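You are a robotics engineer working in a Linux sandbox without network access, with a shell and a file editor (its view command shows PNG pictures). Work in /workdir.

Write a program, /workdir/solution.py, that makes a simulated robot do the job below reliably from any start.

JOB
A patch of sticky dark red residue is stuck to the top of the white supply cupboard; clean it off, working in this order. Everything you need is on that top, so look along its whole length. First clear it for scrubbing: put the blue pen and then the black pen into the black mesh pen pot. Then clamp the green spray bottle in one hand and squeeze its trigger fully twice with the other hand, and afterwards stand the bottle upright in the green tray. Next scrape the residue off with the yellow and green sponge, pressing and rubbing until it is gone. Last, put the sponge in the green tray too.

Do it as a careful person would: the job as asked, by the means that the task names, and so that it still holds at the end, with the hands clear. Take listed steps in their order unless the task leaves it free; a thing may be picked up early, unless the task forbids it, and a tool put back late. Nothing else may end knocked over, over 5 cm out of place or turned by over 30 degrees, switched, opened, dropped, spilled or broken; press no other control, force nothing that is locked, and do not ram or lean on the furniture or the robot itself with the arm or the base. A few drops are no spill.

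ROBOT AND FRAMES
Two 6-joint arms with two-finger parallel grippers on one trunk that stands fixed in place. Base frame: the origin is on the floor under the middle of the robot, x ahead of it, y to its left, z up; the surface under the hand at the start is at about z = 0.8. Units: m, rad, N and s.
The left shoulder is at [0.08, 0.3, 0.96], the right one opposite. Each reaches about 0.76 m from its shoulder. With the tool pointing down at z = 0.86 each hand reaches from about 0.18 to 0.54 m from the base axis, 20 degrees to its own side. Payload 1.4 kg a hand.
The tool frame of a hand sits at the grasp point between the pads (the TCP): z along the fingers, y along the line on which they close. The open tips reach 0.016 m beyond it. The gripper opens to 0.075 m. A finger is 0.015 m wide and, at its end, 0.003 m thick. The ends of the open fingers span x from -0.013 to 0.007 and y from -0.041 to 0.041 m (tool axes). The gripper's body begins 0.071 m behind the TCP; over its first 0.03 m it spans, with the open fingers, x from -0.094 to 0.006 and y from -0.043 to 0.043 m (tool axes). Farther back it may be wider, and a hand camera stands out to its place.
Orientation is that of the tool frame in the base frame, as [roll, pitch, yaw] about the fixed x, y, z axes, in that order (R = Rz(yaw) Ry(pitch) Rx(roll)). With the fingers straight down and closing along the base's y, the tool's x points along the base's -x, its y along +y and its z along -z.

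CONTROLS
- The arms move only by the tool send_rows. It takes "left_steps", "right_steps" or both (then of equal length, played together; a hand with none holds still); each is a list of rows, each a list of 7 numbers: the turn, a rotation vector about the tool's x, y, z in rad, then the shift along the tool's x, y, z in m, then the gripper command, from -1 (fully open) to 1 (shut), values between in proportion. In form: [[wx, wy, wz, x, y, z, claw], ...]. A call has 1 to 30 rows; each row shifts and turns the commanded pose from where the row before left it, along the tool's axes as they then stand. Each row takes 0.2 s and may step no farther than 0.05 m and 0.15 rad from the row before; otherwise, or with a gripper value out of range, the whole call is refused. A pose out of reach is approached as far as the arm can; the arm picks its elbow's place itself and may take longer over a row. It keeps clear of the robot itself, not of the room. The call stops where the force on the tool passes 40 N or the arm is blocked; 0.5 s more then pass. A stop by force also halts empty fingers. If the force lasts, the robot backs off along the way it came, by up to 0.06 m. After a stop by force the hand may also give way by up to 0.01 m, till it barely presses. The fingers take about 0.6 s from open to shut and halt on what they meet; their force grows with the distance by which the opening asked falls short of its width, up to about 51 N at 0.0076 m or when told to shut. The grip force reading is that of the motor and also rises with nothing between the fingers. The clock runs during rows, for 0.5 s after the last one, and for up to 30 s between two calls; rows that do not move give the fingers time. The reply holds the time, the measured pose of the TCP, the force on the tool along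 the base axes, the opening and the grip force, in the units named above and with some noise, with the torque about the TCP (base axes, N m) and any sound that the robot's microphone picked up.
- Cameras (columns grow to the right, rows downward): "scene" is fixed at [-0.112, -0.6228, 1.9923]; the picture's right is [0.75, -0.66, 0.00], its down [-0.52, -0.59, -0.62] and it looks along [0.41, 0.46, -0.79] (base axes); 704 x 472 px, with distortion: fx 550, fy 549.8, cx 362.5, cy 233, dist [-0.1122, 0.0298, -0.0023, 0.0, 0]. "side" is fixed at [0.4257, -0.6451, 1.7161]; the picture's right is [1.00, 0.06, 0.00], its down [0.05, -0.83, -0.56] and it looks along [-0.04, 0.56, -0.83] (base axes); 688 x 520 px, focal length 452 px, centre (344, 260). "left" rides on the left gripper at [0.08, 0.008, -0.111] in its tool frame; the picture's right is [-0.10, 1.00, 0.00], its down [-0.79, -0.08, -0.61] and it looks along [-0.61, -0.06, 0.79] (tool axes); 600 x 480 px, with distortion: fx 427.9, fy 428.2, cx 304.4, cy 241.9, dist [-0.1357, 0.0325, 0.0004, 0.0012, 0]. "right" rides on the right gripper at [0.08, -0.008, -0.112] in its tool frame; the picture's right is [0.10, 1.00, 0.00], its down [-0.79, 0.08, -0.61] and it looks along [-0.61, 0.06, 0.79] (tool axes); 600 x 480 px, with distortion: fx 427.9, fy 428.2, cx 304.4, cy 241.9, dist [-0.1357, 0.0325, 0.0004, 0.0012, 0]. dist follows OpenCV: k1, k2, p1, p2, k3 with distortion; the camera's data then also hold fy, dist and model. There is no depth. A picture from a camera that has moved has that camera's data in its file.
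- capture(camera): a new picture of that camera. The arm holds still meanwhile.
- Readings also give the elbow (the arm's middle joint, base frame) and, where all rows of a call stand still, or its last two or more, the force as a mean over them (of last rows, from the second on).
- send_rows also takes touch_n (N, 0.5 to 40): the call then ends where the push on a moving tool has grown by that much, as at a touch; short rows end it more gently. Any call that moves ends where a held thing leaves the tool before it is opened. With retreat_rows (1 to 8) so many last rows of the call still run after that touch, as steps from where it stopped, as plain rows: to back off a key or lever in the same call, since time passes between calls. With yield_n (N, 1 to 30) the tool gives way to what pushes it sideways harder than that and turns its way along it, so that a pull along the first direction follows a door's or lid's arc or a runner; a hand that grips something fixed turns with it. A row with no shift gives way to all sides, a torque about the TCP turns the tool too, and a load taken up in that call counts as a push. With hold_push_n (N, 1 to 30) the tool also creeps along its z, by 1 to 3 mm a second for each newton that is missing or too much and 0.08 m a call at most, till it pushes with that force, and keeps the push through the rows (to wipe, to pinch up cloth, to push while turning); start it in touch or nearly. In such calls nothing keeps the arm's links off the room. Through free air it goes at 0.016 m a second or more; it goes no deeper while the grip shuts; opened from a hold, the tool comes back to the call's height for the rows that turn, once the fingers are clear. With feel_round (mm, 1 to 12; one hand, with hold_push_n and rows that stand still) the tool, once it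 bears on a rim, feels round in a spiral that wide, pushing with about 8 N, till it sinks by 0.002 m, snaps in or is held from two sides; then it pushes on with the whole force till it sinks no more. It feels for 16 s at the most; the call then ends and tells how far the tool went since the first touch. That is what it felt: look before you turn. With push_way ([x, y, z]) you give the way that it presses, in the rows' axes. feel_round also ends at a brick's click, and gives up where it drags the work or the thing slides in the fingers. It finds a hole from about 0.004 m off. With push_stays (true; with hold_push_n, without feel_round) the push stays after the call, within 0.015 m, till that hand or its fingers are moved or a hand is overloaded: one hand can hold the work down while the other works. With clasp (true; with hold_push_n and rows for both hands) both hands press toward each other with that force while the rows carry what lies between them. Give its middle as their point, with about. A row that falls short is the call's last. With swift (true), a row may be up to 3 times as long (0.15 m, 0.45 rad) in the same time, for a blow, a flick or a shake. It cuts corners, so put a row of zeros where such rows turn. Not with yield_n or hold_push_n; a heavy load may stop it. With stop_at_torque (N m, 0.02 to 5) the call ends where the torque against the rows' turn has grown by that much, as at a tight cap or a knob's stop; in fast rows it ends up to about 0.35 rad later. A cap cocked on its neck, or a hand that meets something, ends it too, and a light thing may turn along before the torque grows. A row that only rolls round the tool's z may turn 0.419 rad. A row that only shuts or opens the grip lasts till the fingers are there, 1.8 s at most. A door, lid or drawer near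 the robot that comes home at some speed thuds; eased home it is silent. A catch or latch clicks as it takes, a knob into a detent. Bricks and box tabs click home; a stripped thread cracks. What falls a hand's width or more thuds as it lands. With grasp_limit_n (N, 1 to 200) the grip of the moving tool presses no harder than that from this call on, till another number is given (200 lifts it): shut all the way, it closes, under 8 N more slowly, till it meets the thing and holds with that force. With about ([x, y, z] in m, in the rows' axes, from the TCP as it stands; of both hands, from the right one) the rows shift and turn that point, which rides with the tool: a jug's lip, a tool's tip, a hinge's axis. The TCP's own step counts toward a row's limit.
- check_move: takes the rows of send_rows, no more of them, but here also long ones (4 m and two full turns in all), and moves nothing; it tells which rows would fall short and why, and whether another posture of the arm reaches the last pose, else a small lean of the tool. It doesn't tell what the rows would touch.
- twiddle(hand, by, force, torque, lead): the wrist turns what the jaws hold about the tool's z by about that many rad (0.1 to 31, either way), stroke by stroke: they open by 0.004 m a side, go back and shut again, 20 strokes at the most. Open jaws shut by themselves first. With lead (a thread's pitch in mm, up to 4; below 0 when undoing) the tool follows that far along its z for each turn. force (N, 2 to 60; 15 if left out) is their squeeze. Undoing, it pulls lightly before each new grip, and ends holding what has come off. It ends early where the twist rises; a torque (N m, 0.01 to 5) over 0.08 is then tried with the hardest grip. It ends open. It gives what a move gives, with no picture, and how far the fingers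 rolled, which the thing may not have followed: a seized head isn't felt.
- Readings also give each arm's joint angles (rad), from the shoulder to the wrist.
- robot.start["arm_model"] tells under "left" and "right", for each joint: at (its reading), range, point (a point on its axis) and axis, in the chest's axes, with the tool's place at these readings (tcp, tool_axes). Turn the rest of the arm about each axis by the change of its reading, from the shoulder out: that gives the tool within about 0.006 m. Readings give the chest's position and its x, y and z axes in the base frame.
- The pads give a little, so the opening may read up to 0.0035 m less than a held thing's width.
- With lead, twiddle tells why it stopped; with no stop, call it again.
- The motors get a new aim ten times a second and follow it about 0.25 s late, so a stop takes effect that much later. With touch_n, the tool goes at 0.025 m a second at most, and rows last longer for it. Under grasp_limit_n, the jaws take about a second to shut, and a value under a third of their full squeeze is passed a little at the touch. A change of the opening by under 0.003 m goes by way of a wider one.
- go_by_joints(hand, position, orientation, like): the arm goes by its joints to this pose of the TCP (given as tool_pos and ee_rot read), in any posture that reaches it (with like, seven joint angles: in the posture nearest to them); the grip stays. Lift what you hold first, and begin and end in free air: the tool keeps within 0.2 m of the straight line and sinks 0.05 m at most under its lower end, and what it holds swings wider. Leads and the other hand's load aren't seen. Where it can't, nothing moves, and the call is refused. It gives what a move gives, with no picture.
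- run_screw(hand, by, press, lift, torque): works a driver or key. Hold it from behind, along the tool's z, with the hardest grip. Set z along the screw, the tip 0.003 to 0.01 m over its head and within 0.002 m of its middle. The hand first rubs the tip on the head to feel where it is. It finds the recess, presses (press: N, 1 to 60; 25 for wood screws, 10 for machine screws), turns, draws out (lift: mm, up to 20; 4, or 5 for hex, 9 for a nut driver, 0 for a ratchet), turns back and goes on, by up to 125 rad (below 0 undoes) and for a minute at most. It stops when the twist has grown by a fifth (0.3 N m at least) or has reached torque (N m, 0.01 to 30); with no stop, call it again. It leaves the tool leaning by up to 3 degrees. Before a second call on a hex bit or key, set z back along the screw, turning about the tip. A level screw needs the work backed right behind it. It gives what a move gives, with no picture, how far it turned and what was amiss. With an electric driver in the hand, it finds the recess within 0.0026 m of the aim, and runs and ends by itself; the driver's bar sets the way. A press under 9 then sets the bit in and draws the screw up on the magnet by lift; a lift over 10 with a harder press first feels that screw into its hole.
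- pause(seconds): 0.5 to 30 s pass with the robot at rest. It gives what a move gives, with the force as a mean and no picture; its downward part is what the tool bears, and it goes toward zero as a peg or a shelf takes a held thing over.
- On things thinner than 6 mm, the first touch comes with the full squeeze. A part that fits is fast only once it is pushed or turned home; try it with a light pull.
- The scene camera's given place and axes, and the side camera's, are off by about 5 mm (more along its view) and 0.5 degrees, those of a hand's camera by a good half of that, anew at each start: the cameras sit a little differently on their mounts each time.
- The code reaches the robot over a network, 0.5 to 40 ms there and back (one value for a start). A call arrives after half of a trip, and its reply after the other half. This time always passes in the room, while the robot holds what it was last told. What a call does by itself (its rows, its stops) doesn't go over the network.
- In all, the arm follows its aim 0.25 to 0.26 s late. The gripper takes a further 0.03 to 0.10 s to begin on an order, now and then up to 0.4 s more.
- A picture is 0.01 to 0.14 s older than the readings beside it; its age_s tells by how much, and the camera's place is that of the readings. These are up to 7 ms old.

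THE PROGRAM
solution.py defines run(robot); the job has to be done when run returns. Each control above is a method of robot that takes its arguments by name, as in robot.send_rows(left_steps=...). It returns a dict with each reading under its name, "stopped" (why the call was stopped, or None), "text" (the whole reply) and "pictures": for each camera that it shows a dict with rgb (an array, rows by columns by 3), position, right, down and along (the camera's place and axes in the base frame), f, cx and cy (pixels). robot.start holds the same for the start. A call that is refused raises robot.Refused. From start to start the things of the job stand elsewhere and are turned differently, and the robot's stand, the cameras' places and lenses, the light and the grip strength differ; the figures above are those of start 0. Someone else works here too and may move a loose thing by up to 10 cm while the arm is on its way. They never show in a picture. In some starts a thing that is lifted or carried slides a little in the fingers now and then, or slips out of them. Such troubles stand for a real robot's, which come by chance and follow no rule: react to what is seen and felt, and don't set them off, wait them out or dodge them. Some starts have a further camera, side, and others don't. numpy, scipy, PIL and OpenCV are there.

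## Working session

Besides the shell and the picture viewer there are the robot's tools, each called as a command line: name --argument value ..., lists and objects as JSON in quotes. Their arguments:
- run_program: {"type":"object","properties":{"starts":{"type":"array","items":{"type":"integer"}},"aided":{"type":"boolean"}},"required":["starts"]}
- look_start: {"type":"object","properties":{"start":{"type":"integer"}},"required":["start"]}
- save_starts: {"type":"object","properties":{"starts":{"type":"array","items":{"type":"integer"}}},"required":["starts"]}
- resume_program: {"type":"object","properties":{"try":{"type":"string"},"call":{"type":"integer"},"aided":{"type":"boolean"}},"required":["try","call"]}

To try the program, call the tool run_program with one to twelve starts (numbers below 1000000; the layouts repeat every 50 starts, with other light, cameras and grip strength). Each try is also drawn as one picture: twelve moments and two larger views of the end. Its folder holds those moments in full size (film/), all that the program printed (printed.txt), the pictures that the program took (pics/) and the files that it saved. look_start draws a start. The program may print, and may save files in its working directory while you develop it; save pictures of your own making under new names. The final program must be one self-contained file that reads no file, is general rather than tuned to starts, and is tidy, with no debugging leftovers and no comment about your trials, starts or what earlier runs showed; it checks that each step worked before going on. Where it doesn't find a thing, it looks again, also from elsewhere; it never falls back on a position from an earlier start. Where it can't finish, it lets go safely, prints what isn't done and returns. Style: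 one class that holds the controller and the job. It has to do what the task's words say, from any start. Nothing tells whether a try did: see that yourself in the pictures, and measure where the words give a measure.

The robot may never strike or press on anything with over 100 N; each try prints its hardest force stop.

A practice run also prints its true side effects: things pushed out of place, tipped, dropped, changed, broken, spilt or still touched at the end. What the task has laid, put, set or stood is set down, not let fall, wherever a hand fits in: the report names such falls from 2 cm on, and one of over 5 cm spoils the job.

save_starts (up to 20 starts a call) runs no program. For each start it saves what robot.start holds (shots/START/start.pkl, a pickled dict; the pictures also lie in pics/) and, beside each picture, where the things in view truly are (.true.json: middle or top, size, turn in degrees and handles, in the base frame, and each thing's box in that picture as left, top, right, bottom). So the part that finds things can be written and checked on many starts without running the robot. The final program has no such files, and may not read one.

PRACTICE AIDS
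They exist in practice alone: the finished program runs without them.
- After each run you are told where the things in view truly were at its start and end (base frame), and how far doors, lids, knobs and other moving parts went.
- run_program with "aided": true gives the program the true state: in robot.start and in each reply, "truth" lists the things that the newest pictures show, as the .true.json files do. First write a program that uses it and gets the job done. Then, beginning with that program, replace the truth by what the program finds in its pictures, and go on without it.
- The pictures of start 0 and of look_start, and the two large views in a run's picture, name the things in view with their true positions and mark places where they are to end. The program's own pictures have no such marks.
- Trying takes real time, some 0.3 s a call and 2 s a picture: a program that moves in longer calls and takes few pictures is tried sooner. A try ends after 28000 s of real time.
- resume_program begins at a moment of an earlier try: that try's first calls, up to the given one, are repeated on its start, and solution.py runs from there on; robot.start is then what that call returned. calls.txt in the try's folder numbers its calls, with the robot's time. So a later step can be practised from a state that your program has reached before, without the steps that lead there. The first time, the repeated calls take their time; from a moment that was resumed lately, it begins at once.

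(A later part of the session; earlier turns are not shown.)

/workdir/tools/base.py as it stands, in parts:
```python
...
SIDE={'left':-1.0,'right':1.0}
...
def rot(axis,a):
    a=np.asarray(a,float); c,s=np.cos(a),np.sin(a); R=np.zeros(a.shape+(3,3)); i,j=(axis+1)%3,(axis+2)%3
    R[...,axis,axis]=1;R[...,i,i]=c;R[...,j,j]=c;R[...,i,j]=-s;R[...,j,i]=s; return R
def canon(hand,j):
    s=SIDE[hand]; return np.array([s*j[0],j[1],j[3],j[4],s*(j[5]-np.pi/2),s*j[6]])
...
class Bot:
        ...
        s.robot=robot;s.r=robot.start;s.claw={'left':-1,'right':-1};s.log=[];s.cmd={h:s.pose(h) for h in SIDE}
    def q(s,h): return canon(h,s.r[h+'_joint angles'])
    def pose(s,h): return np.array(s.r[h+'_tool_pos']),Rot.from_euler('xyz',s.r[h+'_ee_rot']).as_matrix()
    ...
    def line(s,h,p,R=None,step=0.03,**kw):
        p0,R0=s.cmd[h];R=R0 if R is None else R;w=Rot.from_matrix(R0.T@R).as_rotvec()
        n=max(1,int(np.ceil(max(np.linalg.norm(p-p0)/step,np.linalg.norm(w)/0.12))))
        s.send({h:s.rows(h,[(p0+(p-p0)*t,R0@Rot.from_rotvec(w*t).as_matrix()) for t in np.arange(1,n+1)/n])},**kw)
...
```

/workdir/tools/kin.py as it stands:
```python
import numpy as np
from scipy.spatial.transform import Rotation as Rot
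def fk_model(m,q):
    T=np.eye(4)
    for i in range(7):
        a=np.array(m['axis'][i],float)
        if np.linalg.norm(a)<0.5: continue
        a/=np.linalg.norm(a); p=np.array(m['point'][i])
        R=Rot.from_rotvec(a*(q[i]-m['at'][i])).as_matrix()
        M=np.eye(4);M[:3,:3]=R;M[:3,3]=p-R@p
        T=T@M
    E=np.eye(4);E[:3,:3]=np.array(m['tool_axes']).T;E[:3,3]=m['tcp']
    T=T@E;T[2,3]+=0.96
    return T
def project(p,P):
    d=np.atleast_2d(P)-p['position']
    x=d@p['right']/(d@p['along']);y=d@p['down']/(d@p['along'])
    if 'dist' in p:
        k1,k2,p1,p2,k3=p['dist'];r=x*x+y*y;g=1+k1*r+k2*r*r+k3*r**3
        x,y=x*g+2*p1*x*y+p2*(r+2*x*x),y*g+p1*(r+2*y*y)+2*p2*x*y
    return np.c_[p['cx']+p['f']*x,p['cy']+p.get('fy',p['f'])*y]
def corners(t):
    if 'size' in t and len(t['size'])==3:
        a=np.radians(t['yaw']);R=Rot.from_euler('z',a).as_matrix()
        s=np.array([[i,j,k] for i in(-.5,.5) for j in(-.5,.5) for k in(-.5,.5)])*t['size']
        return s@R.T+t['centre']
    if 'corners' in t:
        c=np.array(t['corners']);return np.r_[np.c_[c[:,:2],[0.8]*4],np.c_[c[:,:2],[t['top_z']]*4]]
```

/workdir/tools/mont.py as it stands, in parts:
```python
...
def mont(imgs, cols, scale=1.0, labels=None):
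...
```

View /workdir/view/a.png

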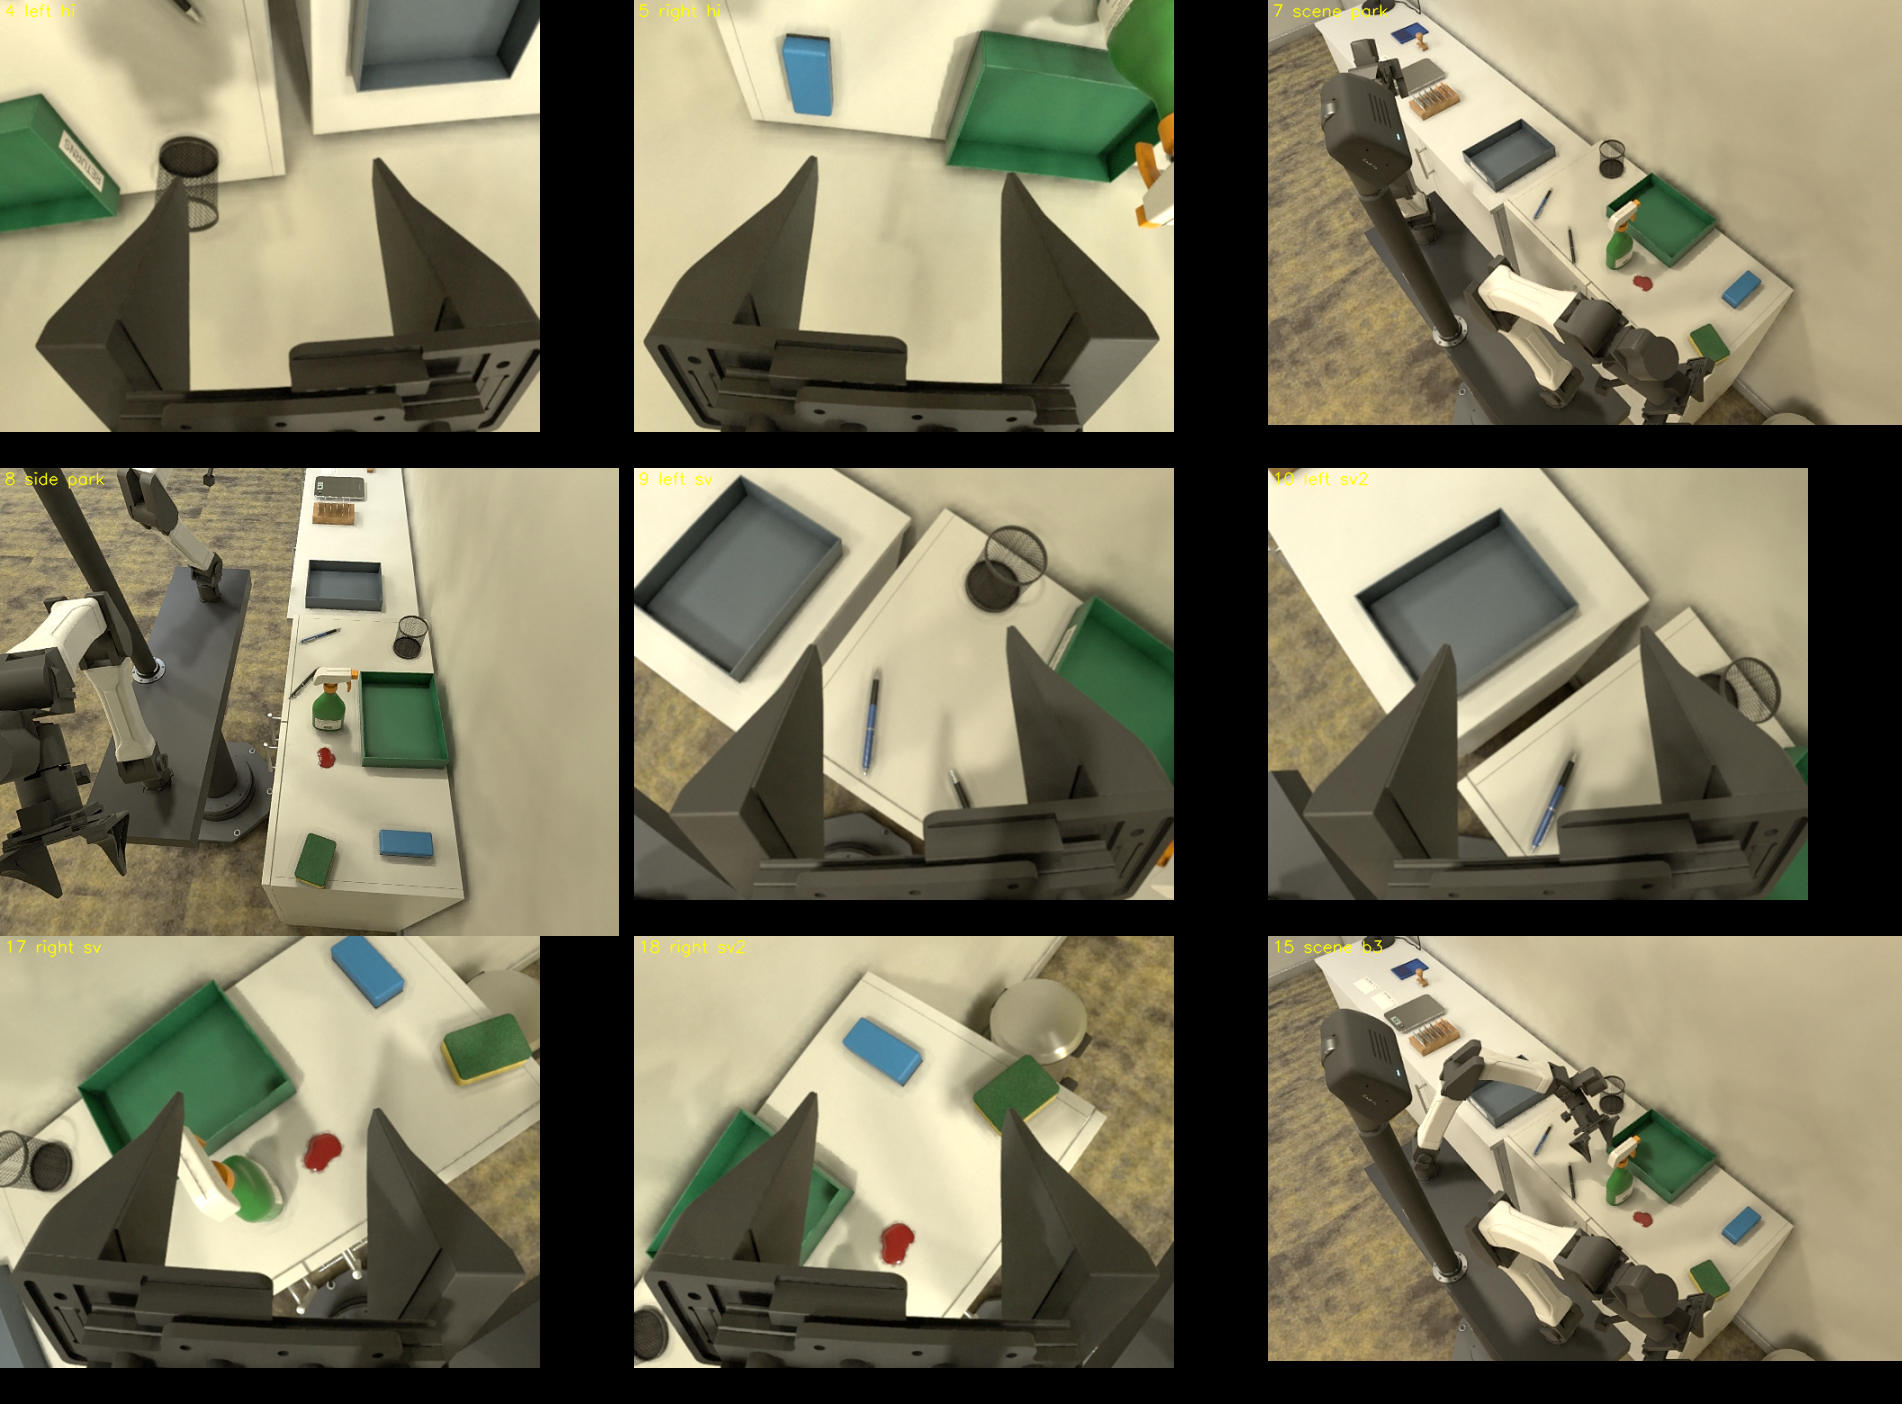

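View /workdir/view/b.png

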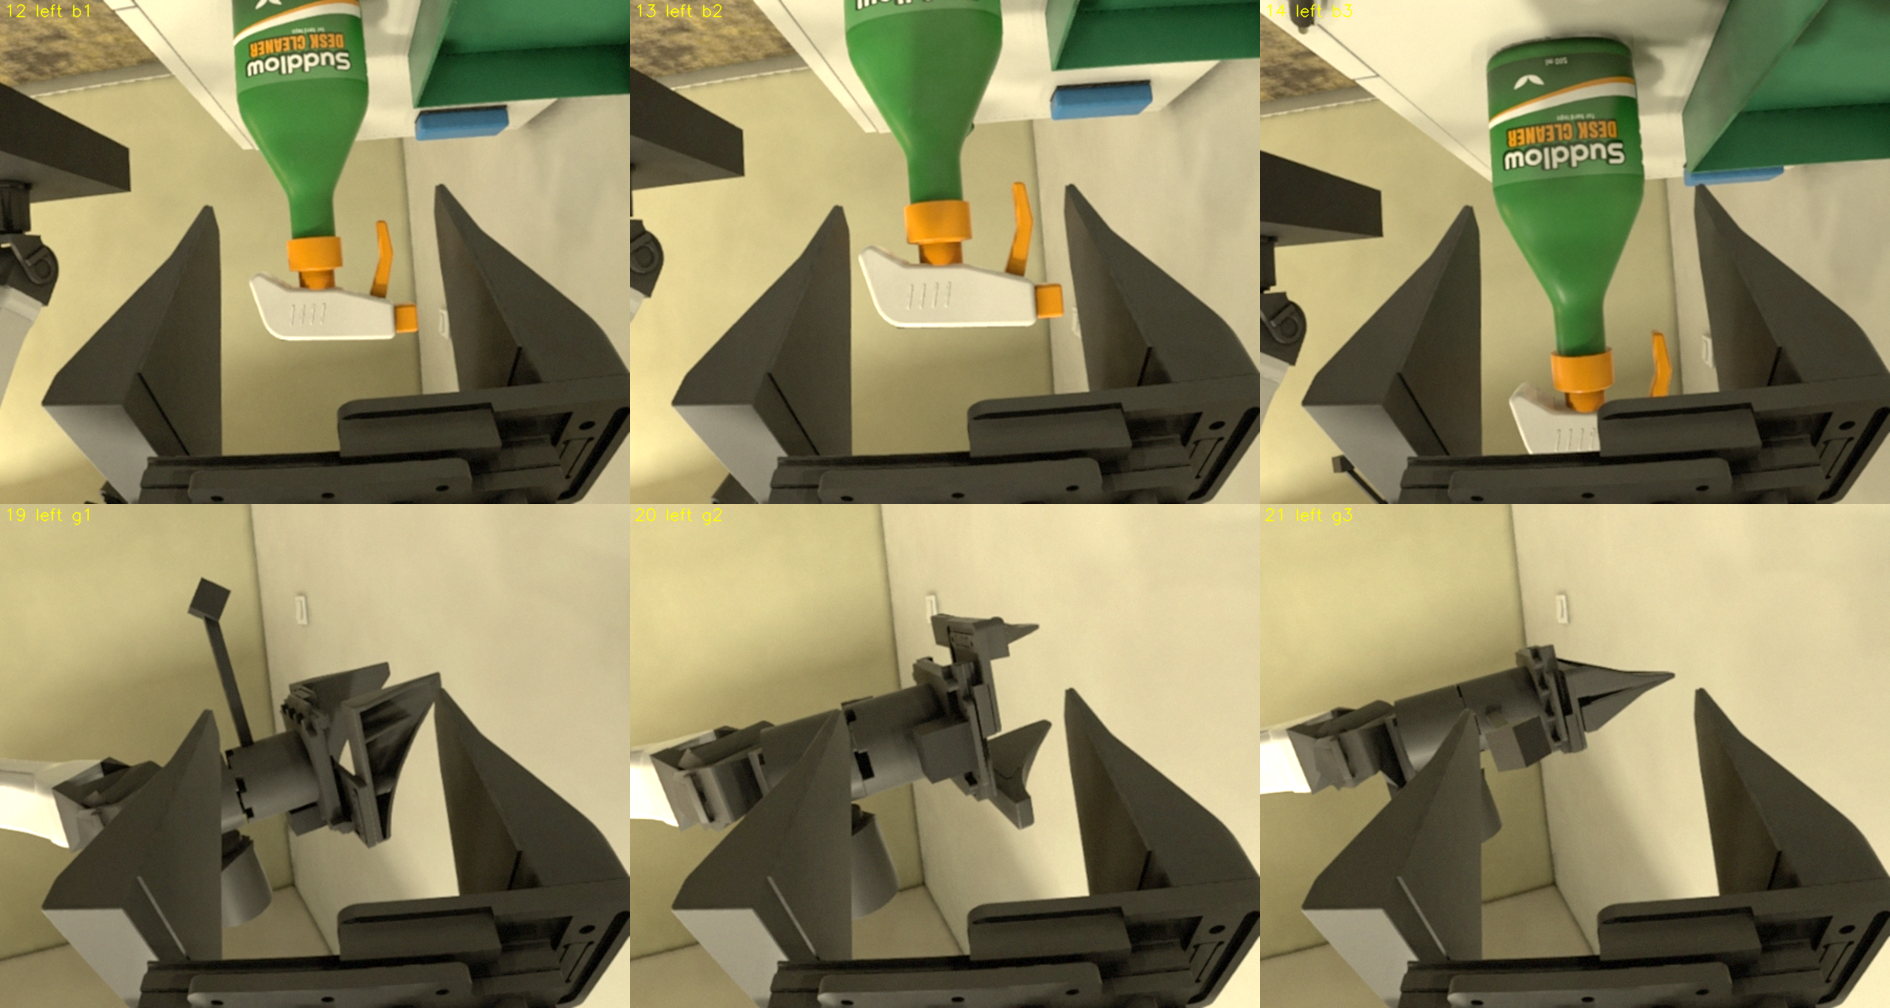

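```bash
cd /workdir; cat > tools/rect.py <<'EOF'
import numpy as np,cv2
from kin import project
def rect(pic,origin,ex,ey,xr,yr,res,grid=0.01,bright=True):
    xs=np.arange(xr[0],xr[1],res);ys=np.arange(yr[1],yr[0],-res)
    X,Y=np.meshgrid(xs,ys);P=np.array(origin)+X[...,None]*np.array(ex)+Y[...,None]*np.array(ey)
    uv=project(pic,P.reshape(-1,3)).reshape(*X.shape,2).astype(np.float32)
    im=pic['rgb'][:,:,::-1]
    if bright: im=np.clip(255*(im/max(np.percentile(im,99.5),1))**0.7,0,255).astype('uint8')
    o=cv2.remap(im,uv[...,0],uv[...,1],cv2.INTER_CUBIC)
    if grid:
        g=o.copy()
        for x in np.arange(np.ceil(xr[0]/grid),xr[1]/grid)*grid:
            c=int(round((x-xr[0])/res));cv2.line(g,(c,0),(c,o.shape[0]),(255,0,0) if round(x/grid)%5==0 else (255,255,255),1)
        for y in np.arange(np.ceil(yr[0]/grid),yr[1]/grid)*grid:
            r=int(round((yr[1]-y)/res));cv2.line(g,(0,r),(o.shape[1],r),(255,0,0) if round(y/grid)%5==0 else (255,255,255),1)
        o=cv2.addWeighted(o,.7,g,.3,0)
        for x in np.arange(np.ceil(xr[0]/grid/2),xr[1]/grid/2)*grid*2: cv2.putText(o,f'{x*1000:.0f}',(int((x-xr[0])/res)-12,o.shape[0]-5),0,.4,(0,0,255),1,cv2.LINE_AA)
        for y in np.arange(np.ceil(yr[0]/grid/2),yr[1]/grid/2)*grid*2: cv2.putText(o,f'{y*1000:.0f}',(2,int((yr[1]-y)/res)+4),0,.4,(0,0,255),1,cv2.LINE_AA)
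    return o
EOF
python3 - <<'EOF'
import sys;sys.path.insert(0,'tools')
from base import *;from rect import *;from mont import mont
log=pickle.load(open('runs/004_start0/log.pkl','rb'))
ims=[rect(log[i]['pic'],[0.448,-0.1,0.8],[1,0,0],[0,0,1],(-0.08,0.08),(-0.02,0.25),0.00027) for i in (12,13,14)]
cv2.imwrite('view/a.png',mont(ims,3))
ims=[]
for i,ax,off in ((19,0,(0,0.0375,0)),(19,0,(0,0,0)),(20,1,(-0.0,0,0)),(21,1,(0,0,0))):
    s=log[i]['state'];p=np.array(s['right_tool_pos']);R=Rot.from_euler('xyz',s['right_ee_rot']).as_matrix()
    print(R.T@(log[i]['pic']['position']-p))
    ims.append(rect(log[i]['pic'],p+R@off,R[:,2],R[:,ax],(-0.28,0.05),(-0.13,0.11),0.00036))
cv2.imwrite('view/b.png',mont(ims,2))
EOF
```

```text
[ 0.07376702  0.30523445 -0.17105946]
[ 0.07376702  0.30523445 -0.17105946]
[-0.30412632  0.0799102  -0.16865753]
[ 0.30270083 -0.07411592 -0.16996237]
```

View /workdir/view/a.png

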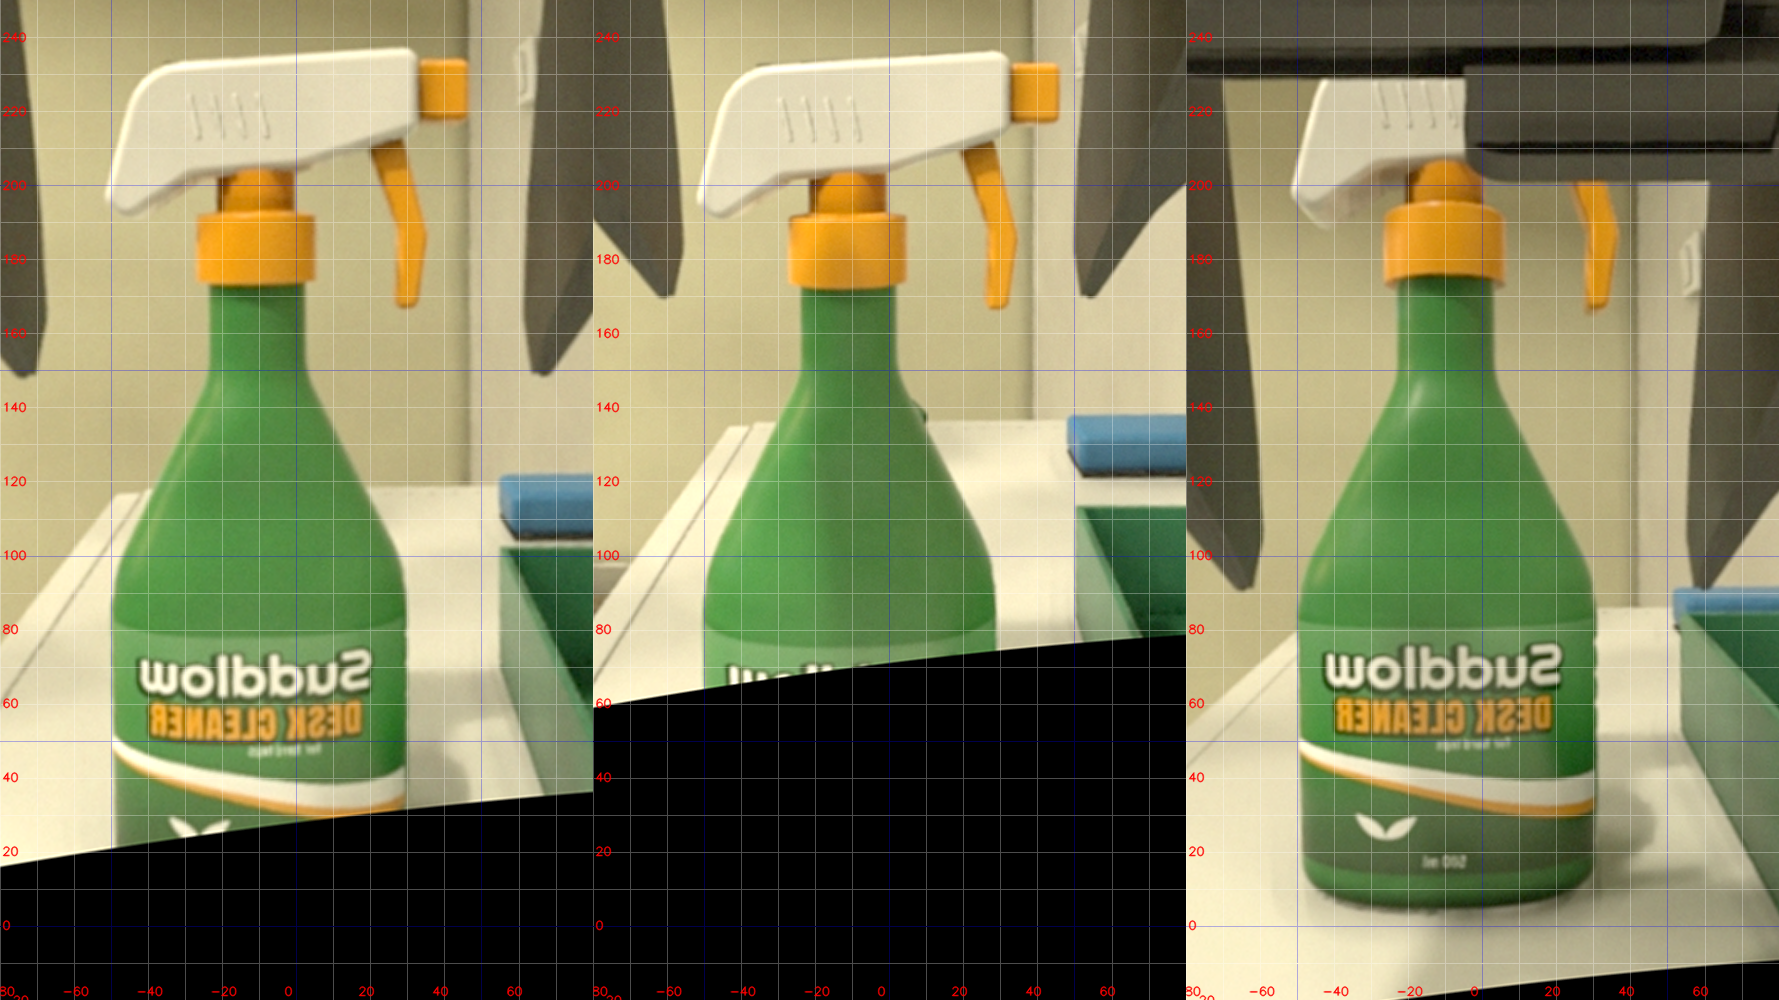

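View /workdir/view/b.png

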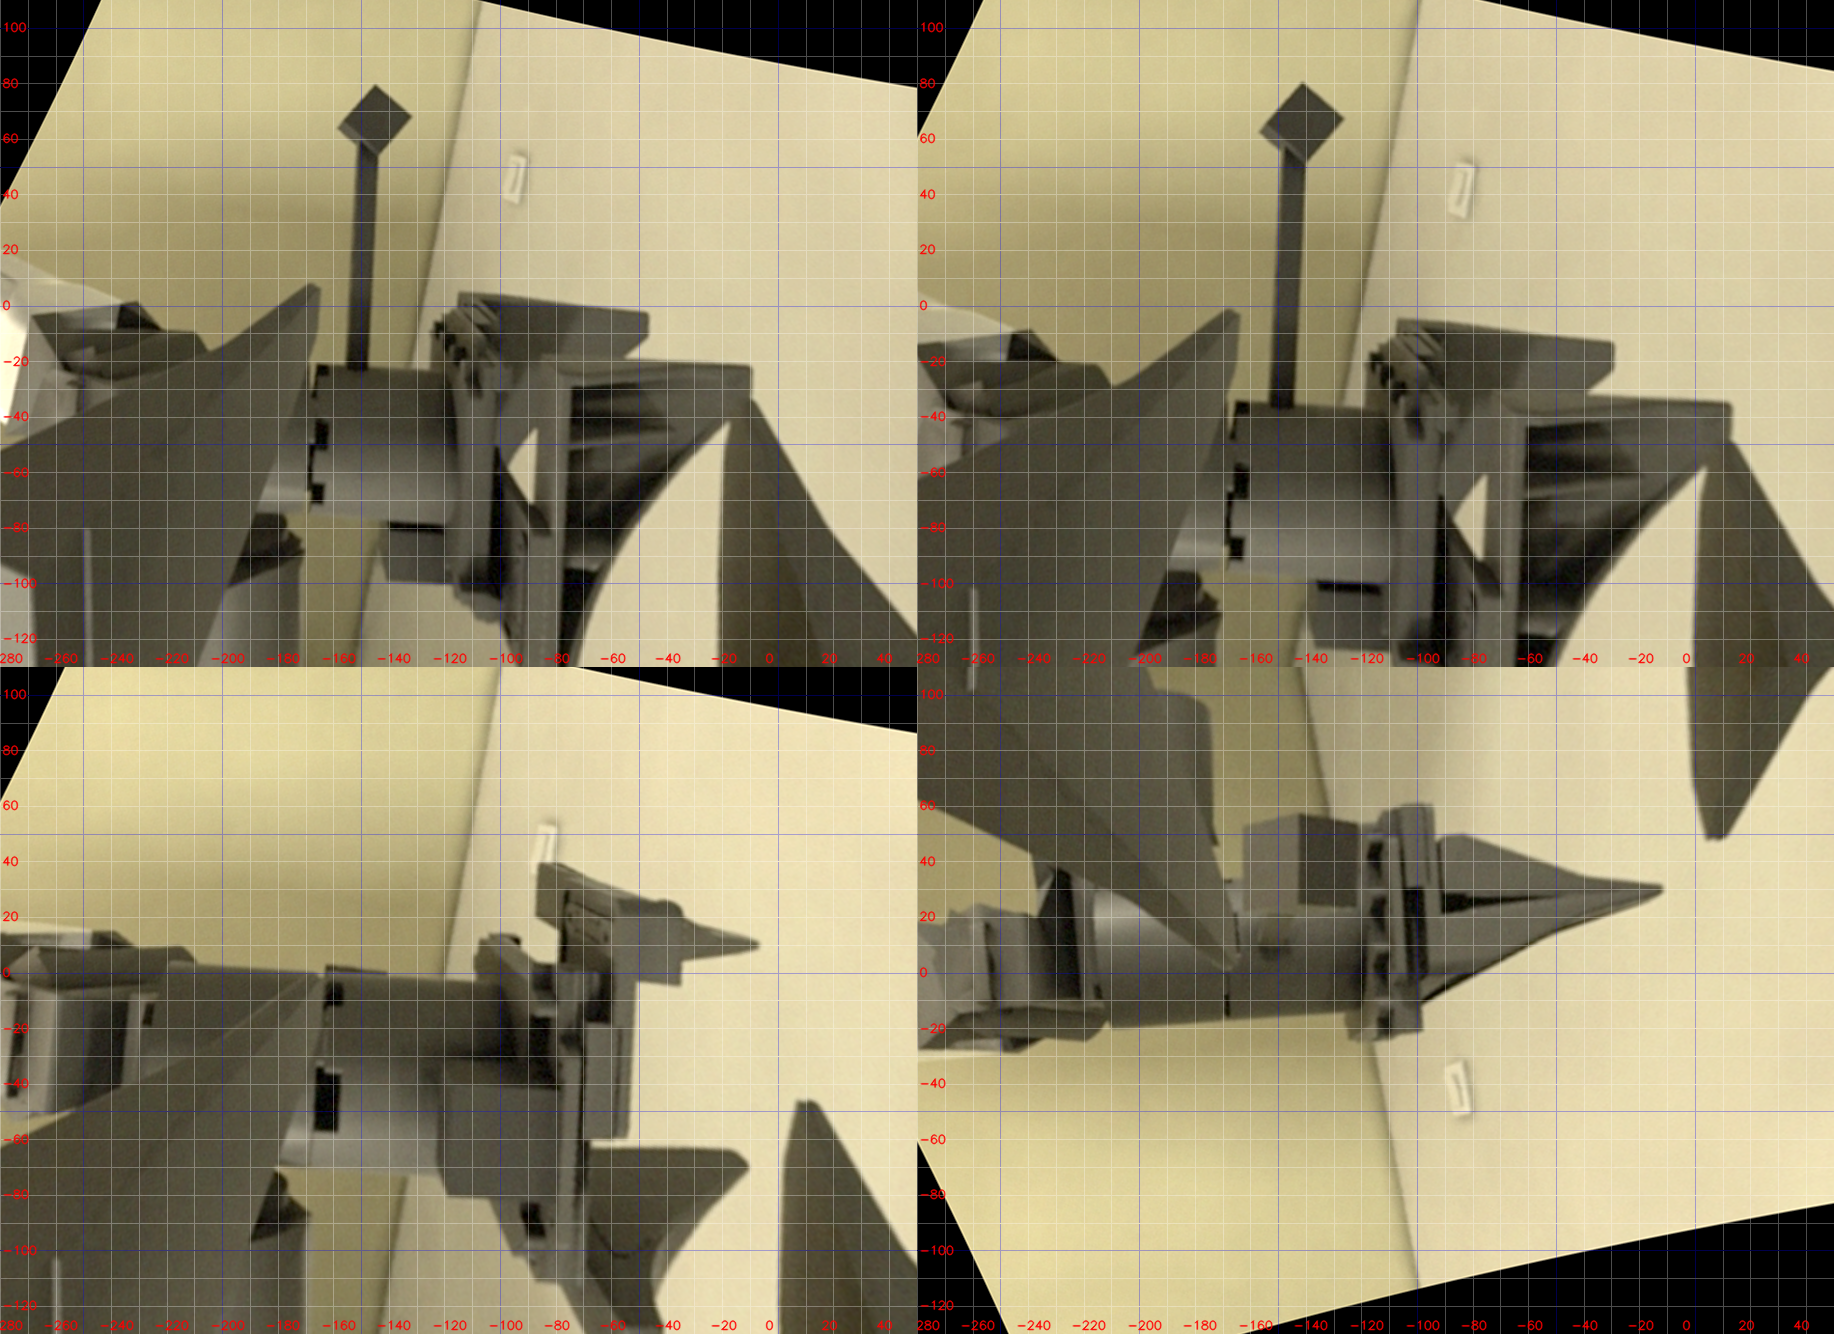

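```bash
cd /workdir; cat > tools/fitcam.py <<'EOF'
import sys;sys.path.insert(0,'/workdir/tools')
from base import *;from kin import project,corners;from mont import mont
import cv2,json
from scipy.optimize import least_squares
from scipy.ndimage import map_coordinates,gaussian_filter
def rect3(c,sx,sy,yaw,z):
    R=rot(2,np.radians(yaw));return np.array([[a*sx/2,b*sy/2,0] for a,b in((-1,-1),(1,-1),(1,1),(-1,1))])@R.T+[c[0],c[1],z]
def segs(things):
    d={}
    for t in things:
        if 'top' not in t: d.setdefault(t['name'],t)
    S=[]
    def loop(P,inset=0):
        for i in range(len(P)):
            a,b=P[i],P[(i+1)%len(P)];u=(b-a)/np.linalg.norm(b-a);S.append((a+inset*u,b-inset*u))
    w=d['whiteboard wiper']['centre'];x0=w[0]-0.304;y0=w[1]-0.1
    loop(np.array([[x0,y0,.8],[x0+.418,y0,.8],[x0+.418,y0+.8,.8],[x0,y0+.8,.8]]))
    t=d['returns tray'];loop(rect3(t['centre'],.2,.26,t['yaw'],.85))
    loop(rect3([x0+.16,y0+1.0],.2,.26,-90,.78))
    loop(rect3(w,.11,.048,0,.827),0.006)
    c=np.array(d['sponge']['corners']);c[:,2]=0.831;loop(c,0.008)
    p=d['pen pot']['centre'];a=np.linspace(0,2*np.pi,17)[:-1];loop(np.c_[p[0]+.039*np.cos(a),p[1]+.039*np.sin(a),0*a+.897])
    for t in things:
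        if t['name']=='pen':
            u=rot(2,np.radians(t['yaw']))[:,0];S.append((t['centre']-.071*u,t['centre']+.071*u))
    return S
def moved(pic,x):
    R=Rot.from_rotvec(x[:3]).as_matrix();p=dict(pic)
    for k in('right','down','along'):p[k]=R@pic[k]
    p['position']=pic['position']+x[3:6];return p
def draw(pic,S,col=(0,0,255),im=None):
    if im is None:
        im=pic['rgb'][:,:,::-1];im=np.clip(255*(im/max(np.percentile(im,99.5),1))**0.8,0,255).astype('uint8').copy()
    for a,b in S:
        P=np.linspace(a,b,max(2,int(np.linalg.norm(a-b)/0.01)));d=P-pic['position'];z=d@pic['along']
        ok=(z>0.02)&(np.linalg.norm(d,axis=1)<1.5*z);uv=project(pic,P)
        for i in range(len(P)-1):
            if ok[i] and ok[i+1]: cv2.line(im,tuple((uv[i]*16).astype(int)),tuple((uv[i+1]*16).astype(int)),col,1,cv2.LINE_AA,4)
    return im
if __name__=='__main__':
    log=pickle.load(open(sys.argv[1]+'/log.pkl','rb'));s=sys.argv[1].split('start')[-1]
    S=segs(json.load(open(f'/workdir/shots/{s}/pics/000_scene.true.json'))['things'])
    idx=[int(a) for a in sys.argv[2:]]
    cv2.imwrite('/workdir/view/a.png',mont([draw(log[i]['pic'],S) for i in idx],3,1.0,idx))
EOF
python3 tools/fitcam.py runs/004_start0 7 8 9 10 17 18 2 3 11
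```

```text
(no output)
```

View /workdir/view/a.png

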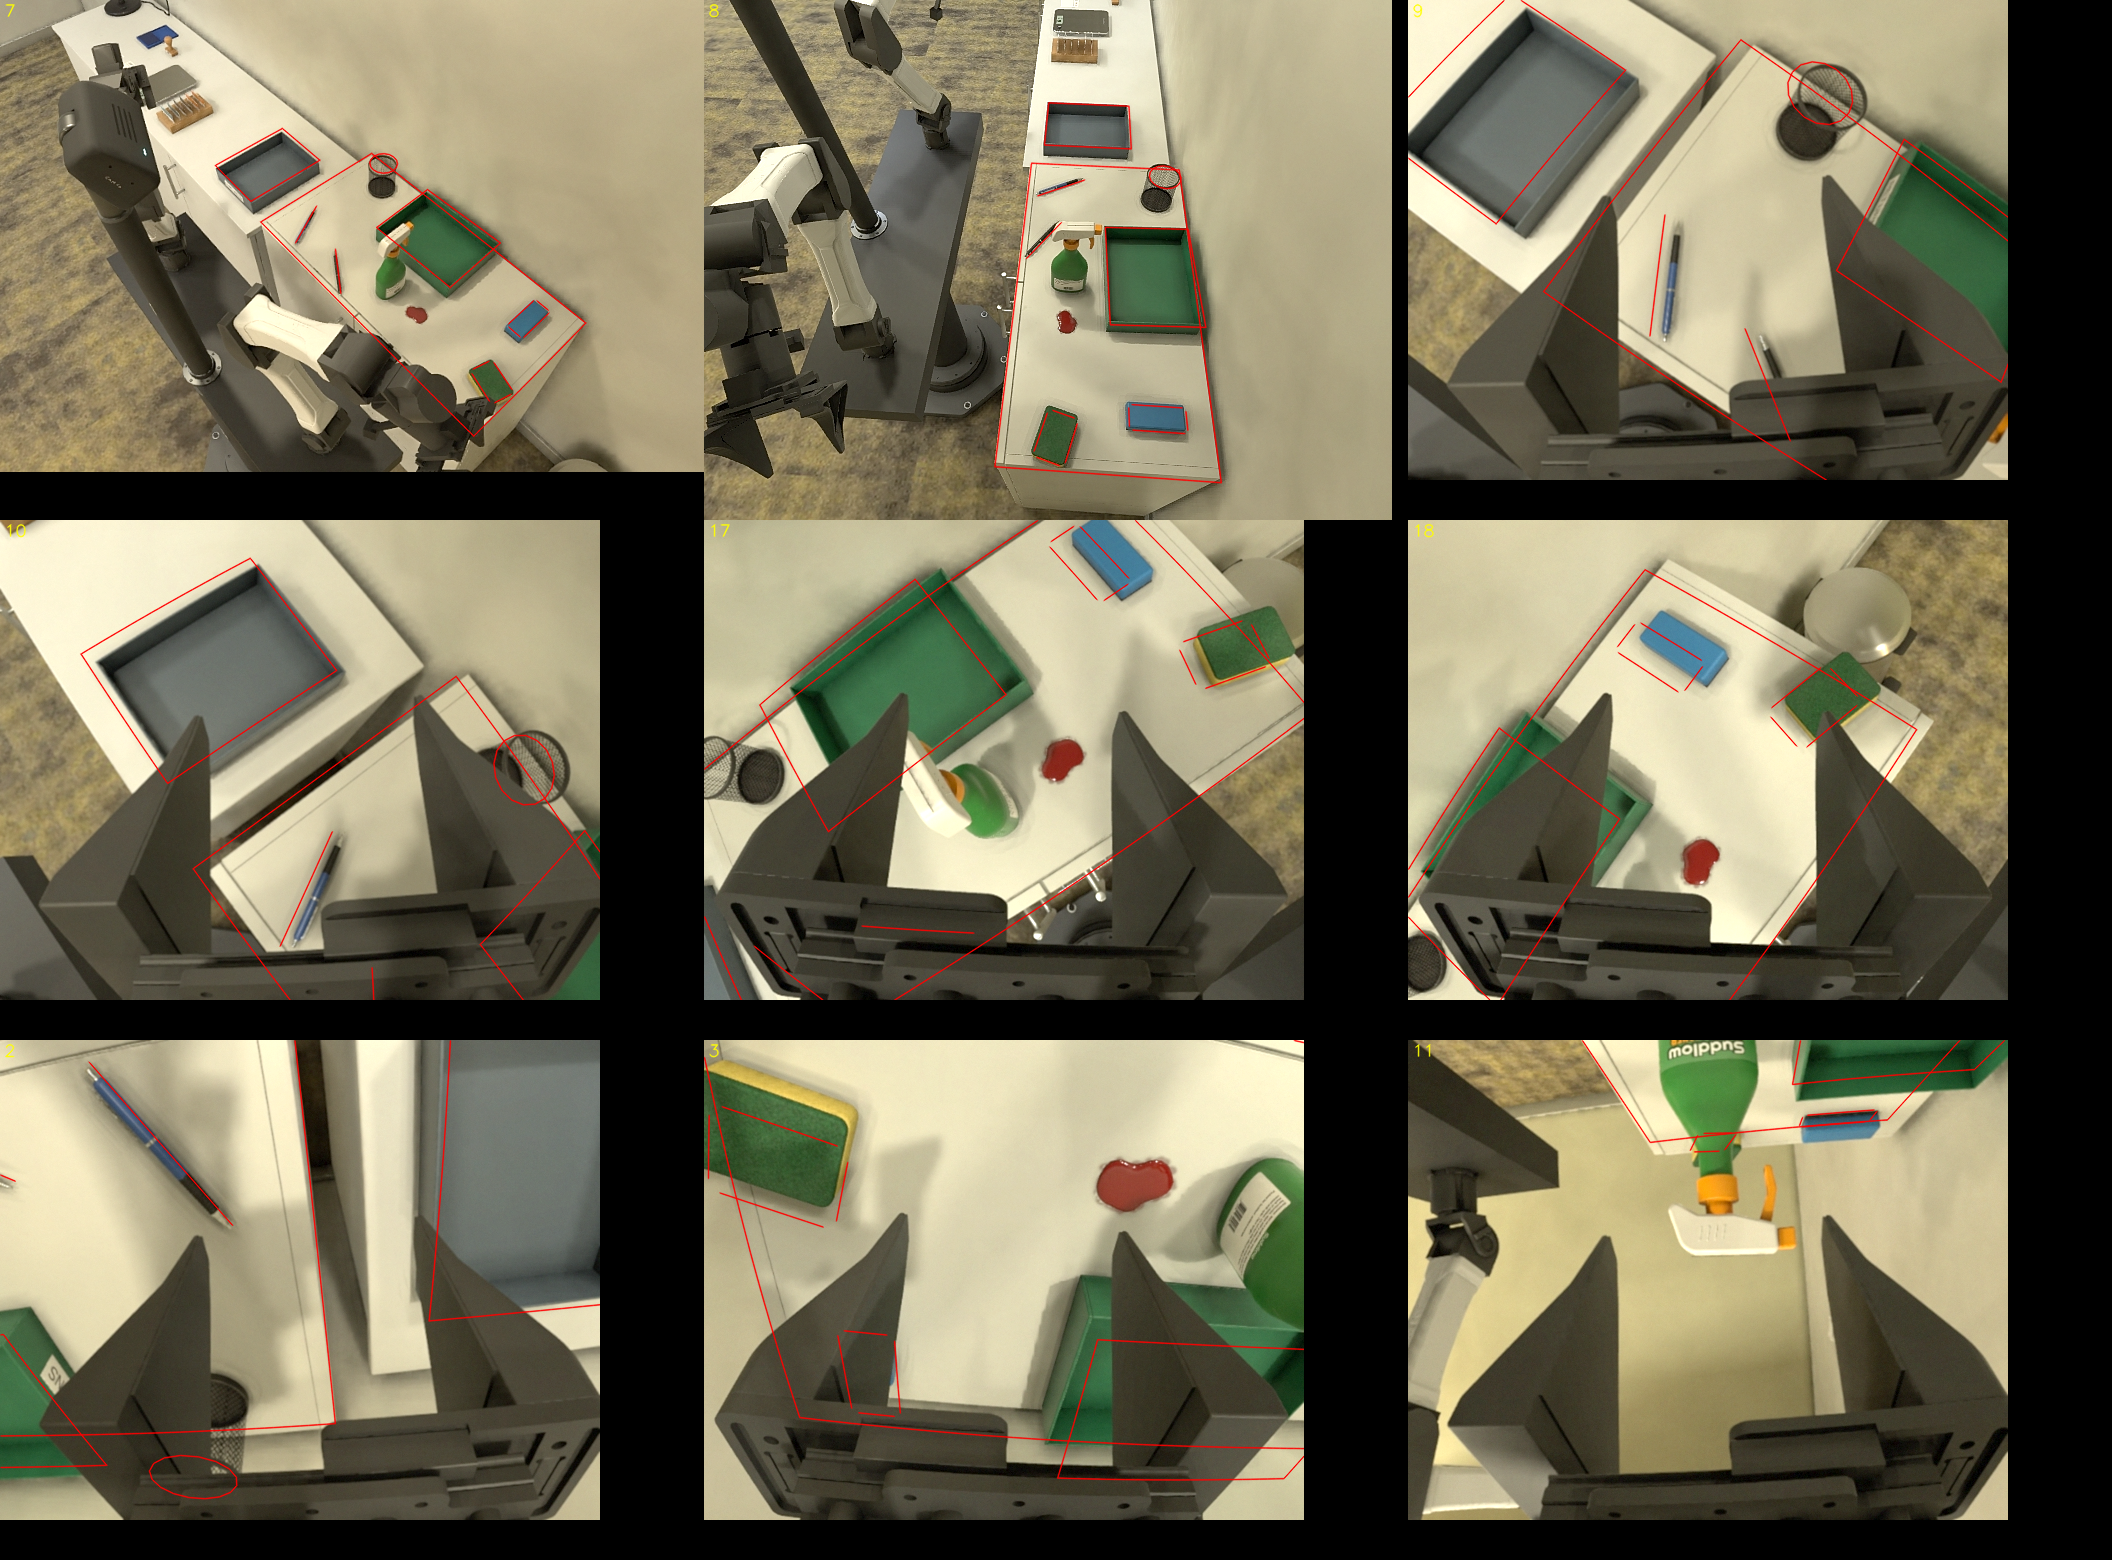

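```bash
cd /workdir; cat > tools/fit2.py <<'EOF'
import sys;sys.path.insert(0,'/workdir/tools')
from fitcam import *
from scipy.optimize import minimize
def fingermask(cam):
    m=np.zeros((480,600),np.uint8)
    P=np.array([[190,180],[218,180],[222,385],[320,368],[425,360],[405,160],[435,160],[600,320],[600,480],[0,480],[25,360]]) if cam=='left' else np.array([[185,160],[215,160],[200,355],[315,365],[398,400],[402,178],[432,178],[600,350],[600,480],[0,480],[0,355]])
    cv2.fillPoly(m,[P],1);return cv2.dilate(m,np.ones((15,15)))>0
def samples(S):
    P=[];D=[]
    for a,b in S:
        n=max(2,int(np.linalg.norm(a-b)/0.006));t=(np.arange(n)+.5)/n
        P+=list(a+t[:,None]*(b-a));D+=[(b-a)/np.linalg.norm(b-a)]*n
    return np.array(P),np.array(D)
def edgefit(pic,cam,S,x0=np.zeros(6),search=True):
    P,D=samples(S);d=P-pic['position'];z=d@pic['along'];ok=(z>0.05)&(np.linalg.norm(d,axis=1)<1.45*z);P,D=P[ok],D[ok]
    L=np.log(pic['rgb'].astype(np.float32)+12);mask=fingermask(cam) if cam in SIDE else np.zeros(L.shape[:2],bool)
    mask[:3]=mask[-3:]=True;mask[:,:3]=mask[:,-3:]=True
    G=cv2.GaussianBlur(L,(0,0),1.0);gx=cv2.Sobel(G,cv2.CV_32F,1,0)/8;gy=cv2.Sobel(G,cv2.CV_32F,0,1)/8
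    maps=[]
    for a in np.arange(12)*np.pi/12:
        e=np.abs(gx*np.cos(a)+gy*np.sin(a)).max(2)-0.7*np.abs(-gx*np.sin(a)+gy*np.cos(a)).max(2);e=np.sqrt(np.clip(e/0.08,0,1.5));e[mask]=0.1;maps.append(e)
    uv=project(pic,P);t=project(pic,P+1e-3*D)-uv;ang=(np.round((np.arctan2(t[:,1],t[:,0])+np.pi/2)/(np.pi/12))%12).astype(int)
    def mk(s): 
        M=np.array([cv2.GaussianBlur(m,(0,0),s) for m in maps]) if s else np.array(maps)
        def f(x):
            uv=project(moved(pic,x*sc),P);return -map_coordinates(M,[ang,uv[:,1],uv[:,0]],order=1,cval=0.1).sum()+0.02*(x[3:]**2).sum()
        return f
    sc=np.array([.01,.01,.01,.003,.003,.003]);f=mk(3)
    c=[x0/sc]
    if search:
        B=np.array([pic['right'],pic['down'],pic['along']])
        g=[np.r_[np.array([a,b,r])@B,0,0,0] for a in np.arange(-10,11,1.25) for b in np.arange(-10,11,1.25) for r in(-6,-3,0,3,6)]
        v=[f(x) for x in g];c=[g[i] for i in np.argsort(v)[:6]]
    f1,f0=mk(1.5),mk(0);res=[]
    for x in c:
        for ff in(f,f1,f0): r=minimize(ff,x,method='BFGS',options=dict(eps=0.03,maxiter=40));x=r.x
        res.append((r.fun,x*sc))
    res.sort(key=lambda a:a[0]);return res[0][1],res[0][0]
if __name__=='__main__':
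    np.set_printoptions(precision=1,suppress=True,linewidth=200)
    log=pickle.load(open(sys.argv[1]+'/log.pkl','rb'));s=sys.argv[1].split('start')[-1]
    S=segs(json.load(open(f'/workdir/shots/{s}/pics/000_scene.true.json'))['things'])[:-2]
    idx=[int(a) for a in sys.argv[2:]] or range(len(log));ims=[];out={}
    for i in idx:
        l=log[i];x,v=edgefit(l['pic'],l['cam'],S);out[i]=x
        p=moved(l['pic'],x);ims.append(draw(p,S))
        if l['cam'] in SIDE:
            tcp=np.array(l['state'][l['cam']+'_tool_pos']);e=x[3:]+np.cross(x[:3],tcp-l['pic']['position'])
            print(i,l['cam'],np.degrees(x[:3]),'cam',x[3:]*1e3,'tcp',e*1e3,round(v),'q',np.degrees(canon(l['cam'],l['state'][l['cam']+'_joint angles'])).round())
        else: print(i,l['cam'],np.degrees(x[:3]),x[3:]*1e3)
    pickle.dump(out,open('/workdir/view/fit_'+sys.argv[1].split('/')[-1]+'.pkl','wb'))
    cv2.imwrite('/workdir/view/a.png',mont(ims,5 if len(ims)>12 else 4,0.6 if len(ims)>12 else 0.7,list(idx)))
EOF
time python3 tools/fit2.py runs/004_start0 7 8 2 4 9 10 11 14 3 5 17 18
```

```text
7 scene [ 0.2 -0.2 -0.5] [-10.6  -1.6   7. ]
8 side [-0.1 -0.1 -0.2] [-0.6 -4.9  3.5]
2 left [-1.9 -5.9  0.1] cam [-17.7  10.3   8.1] tcp [-6.1  6.6 16.6] -138 q [-0. 25. 76. 79. -1.  0.]
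4 left [2.2 0.4 0.5] cam [ -5.1 -11.7  -5. ] tcp [-5.5 -8.  -6.1] -255 q [-0.  0. 85. 69. -0.  0.]
9 left [ 2.8  0.6 -0.1] cam [-0.  -5.9  1. ] tcp [-1.5  0.7  0.4] -377 q [-43.  -3.  86.  74. -44. 102.]
10 left [ 2.6  1.  -0.7] cam [ -2.9 -12.1  -1.8] tcp [-5.1 -6.6 -1.9] -278 q [-23.  -3.  86.  74. -45. 103.]
11 left [1.9 0.9 0.1] cam [-1.7  2.4  1.4] tcp [-1.6  2.6 -3.1] -315 q [-14.  24.  66.  72.  50.  68.]
14 left [0.7 1.4 1.8] cam [-4.9 -4.  -8.7] tcp [ -0.7  -4.1 -10.2] -223 q [-27.  30.  90.  28.  45.  50.]
3 right [-1.3 -6.2  2.6] cam [-9.2 -3.8 -1.8] tcp [ 2.9 -2.7  6.4] -113 q [ 1. 25. 77. 80.  0. -0.]
5 right [ 0.7 -5.   2.8] cam [-10.8 -10.3  -1.6] tcp [-5.2 -3.6  9.1] -285 q [ 0.  0. 86. 69.  0. -0.]
17 right [ 2.7 -1.6  1.9] cam [-18.5   0.8   4.5] tcp [-14.8   8.3   5.7] -386 q [  43.   -3.   86.   74.   44. -102.]
18 right [ 1.5 -2.4  1.9] cam [-17.2   9.2   0.5] tcp [-11.1  13.9   1.7] -269 q [  23.   -3.   85.   75.   45. -102.]
real	1m1.467s
user	1m0.245s
sys	0m1.018s
```

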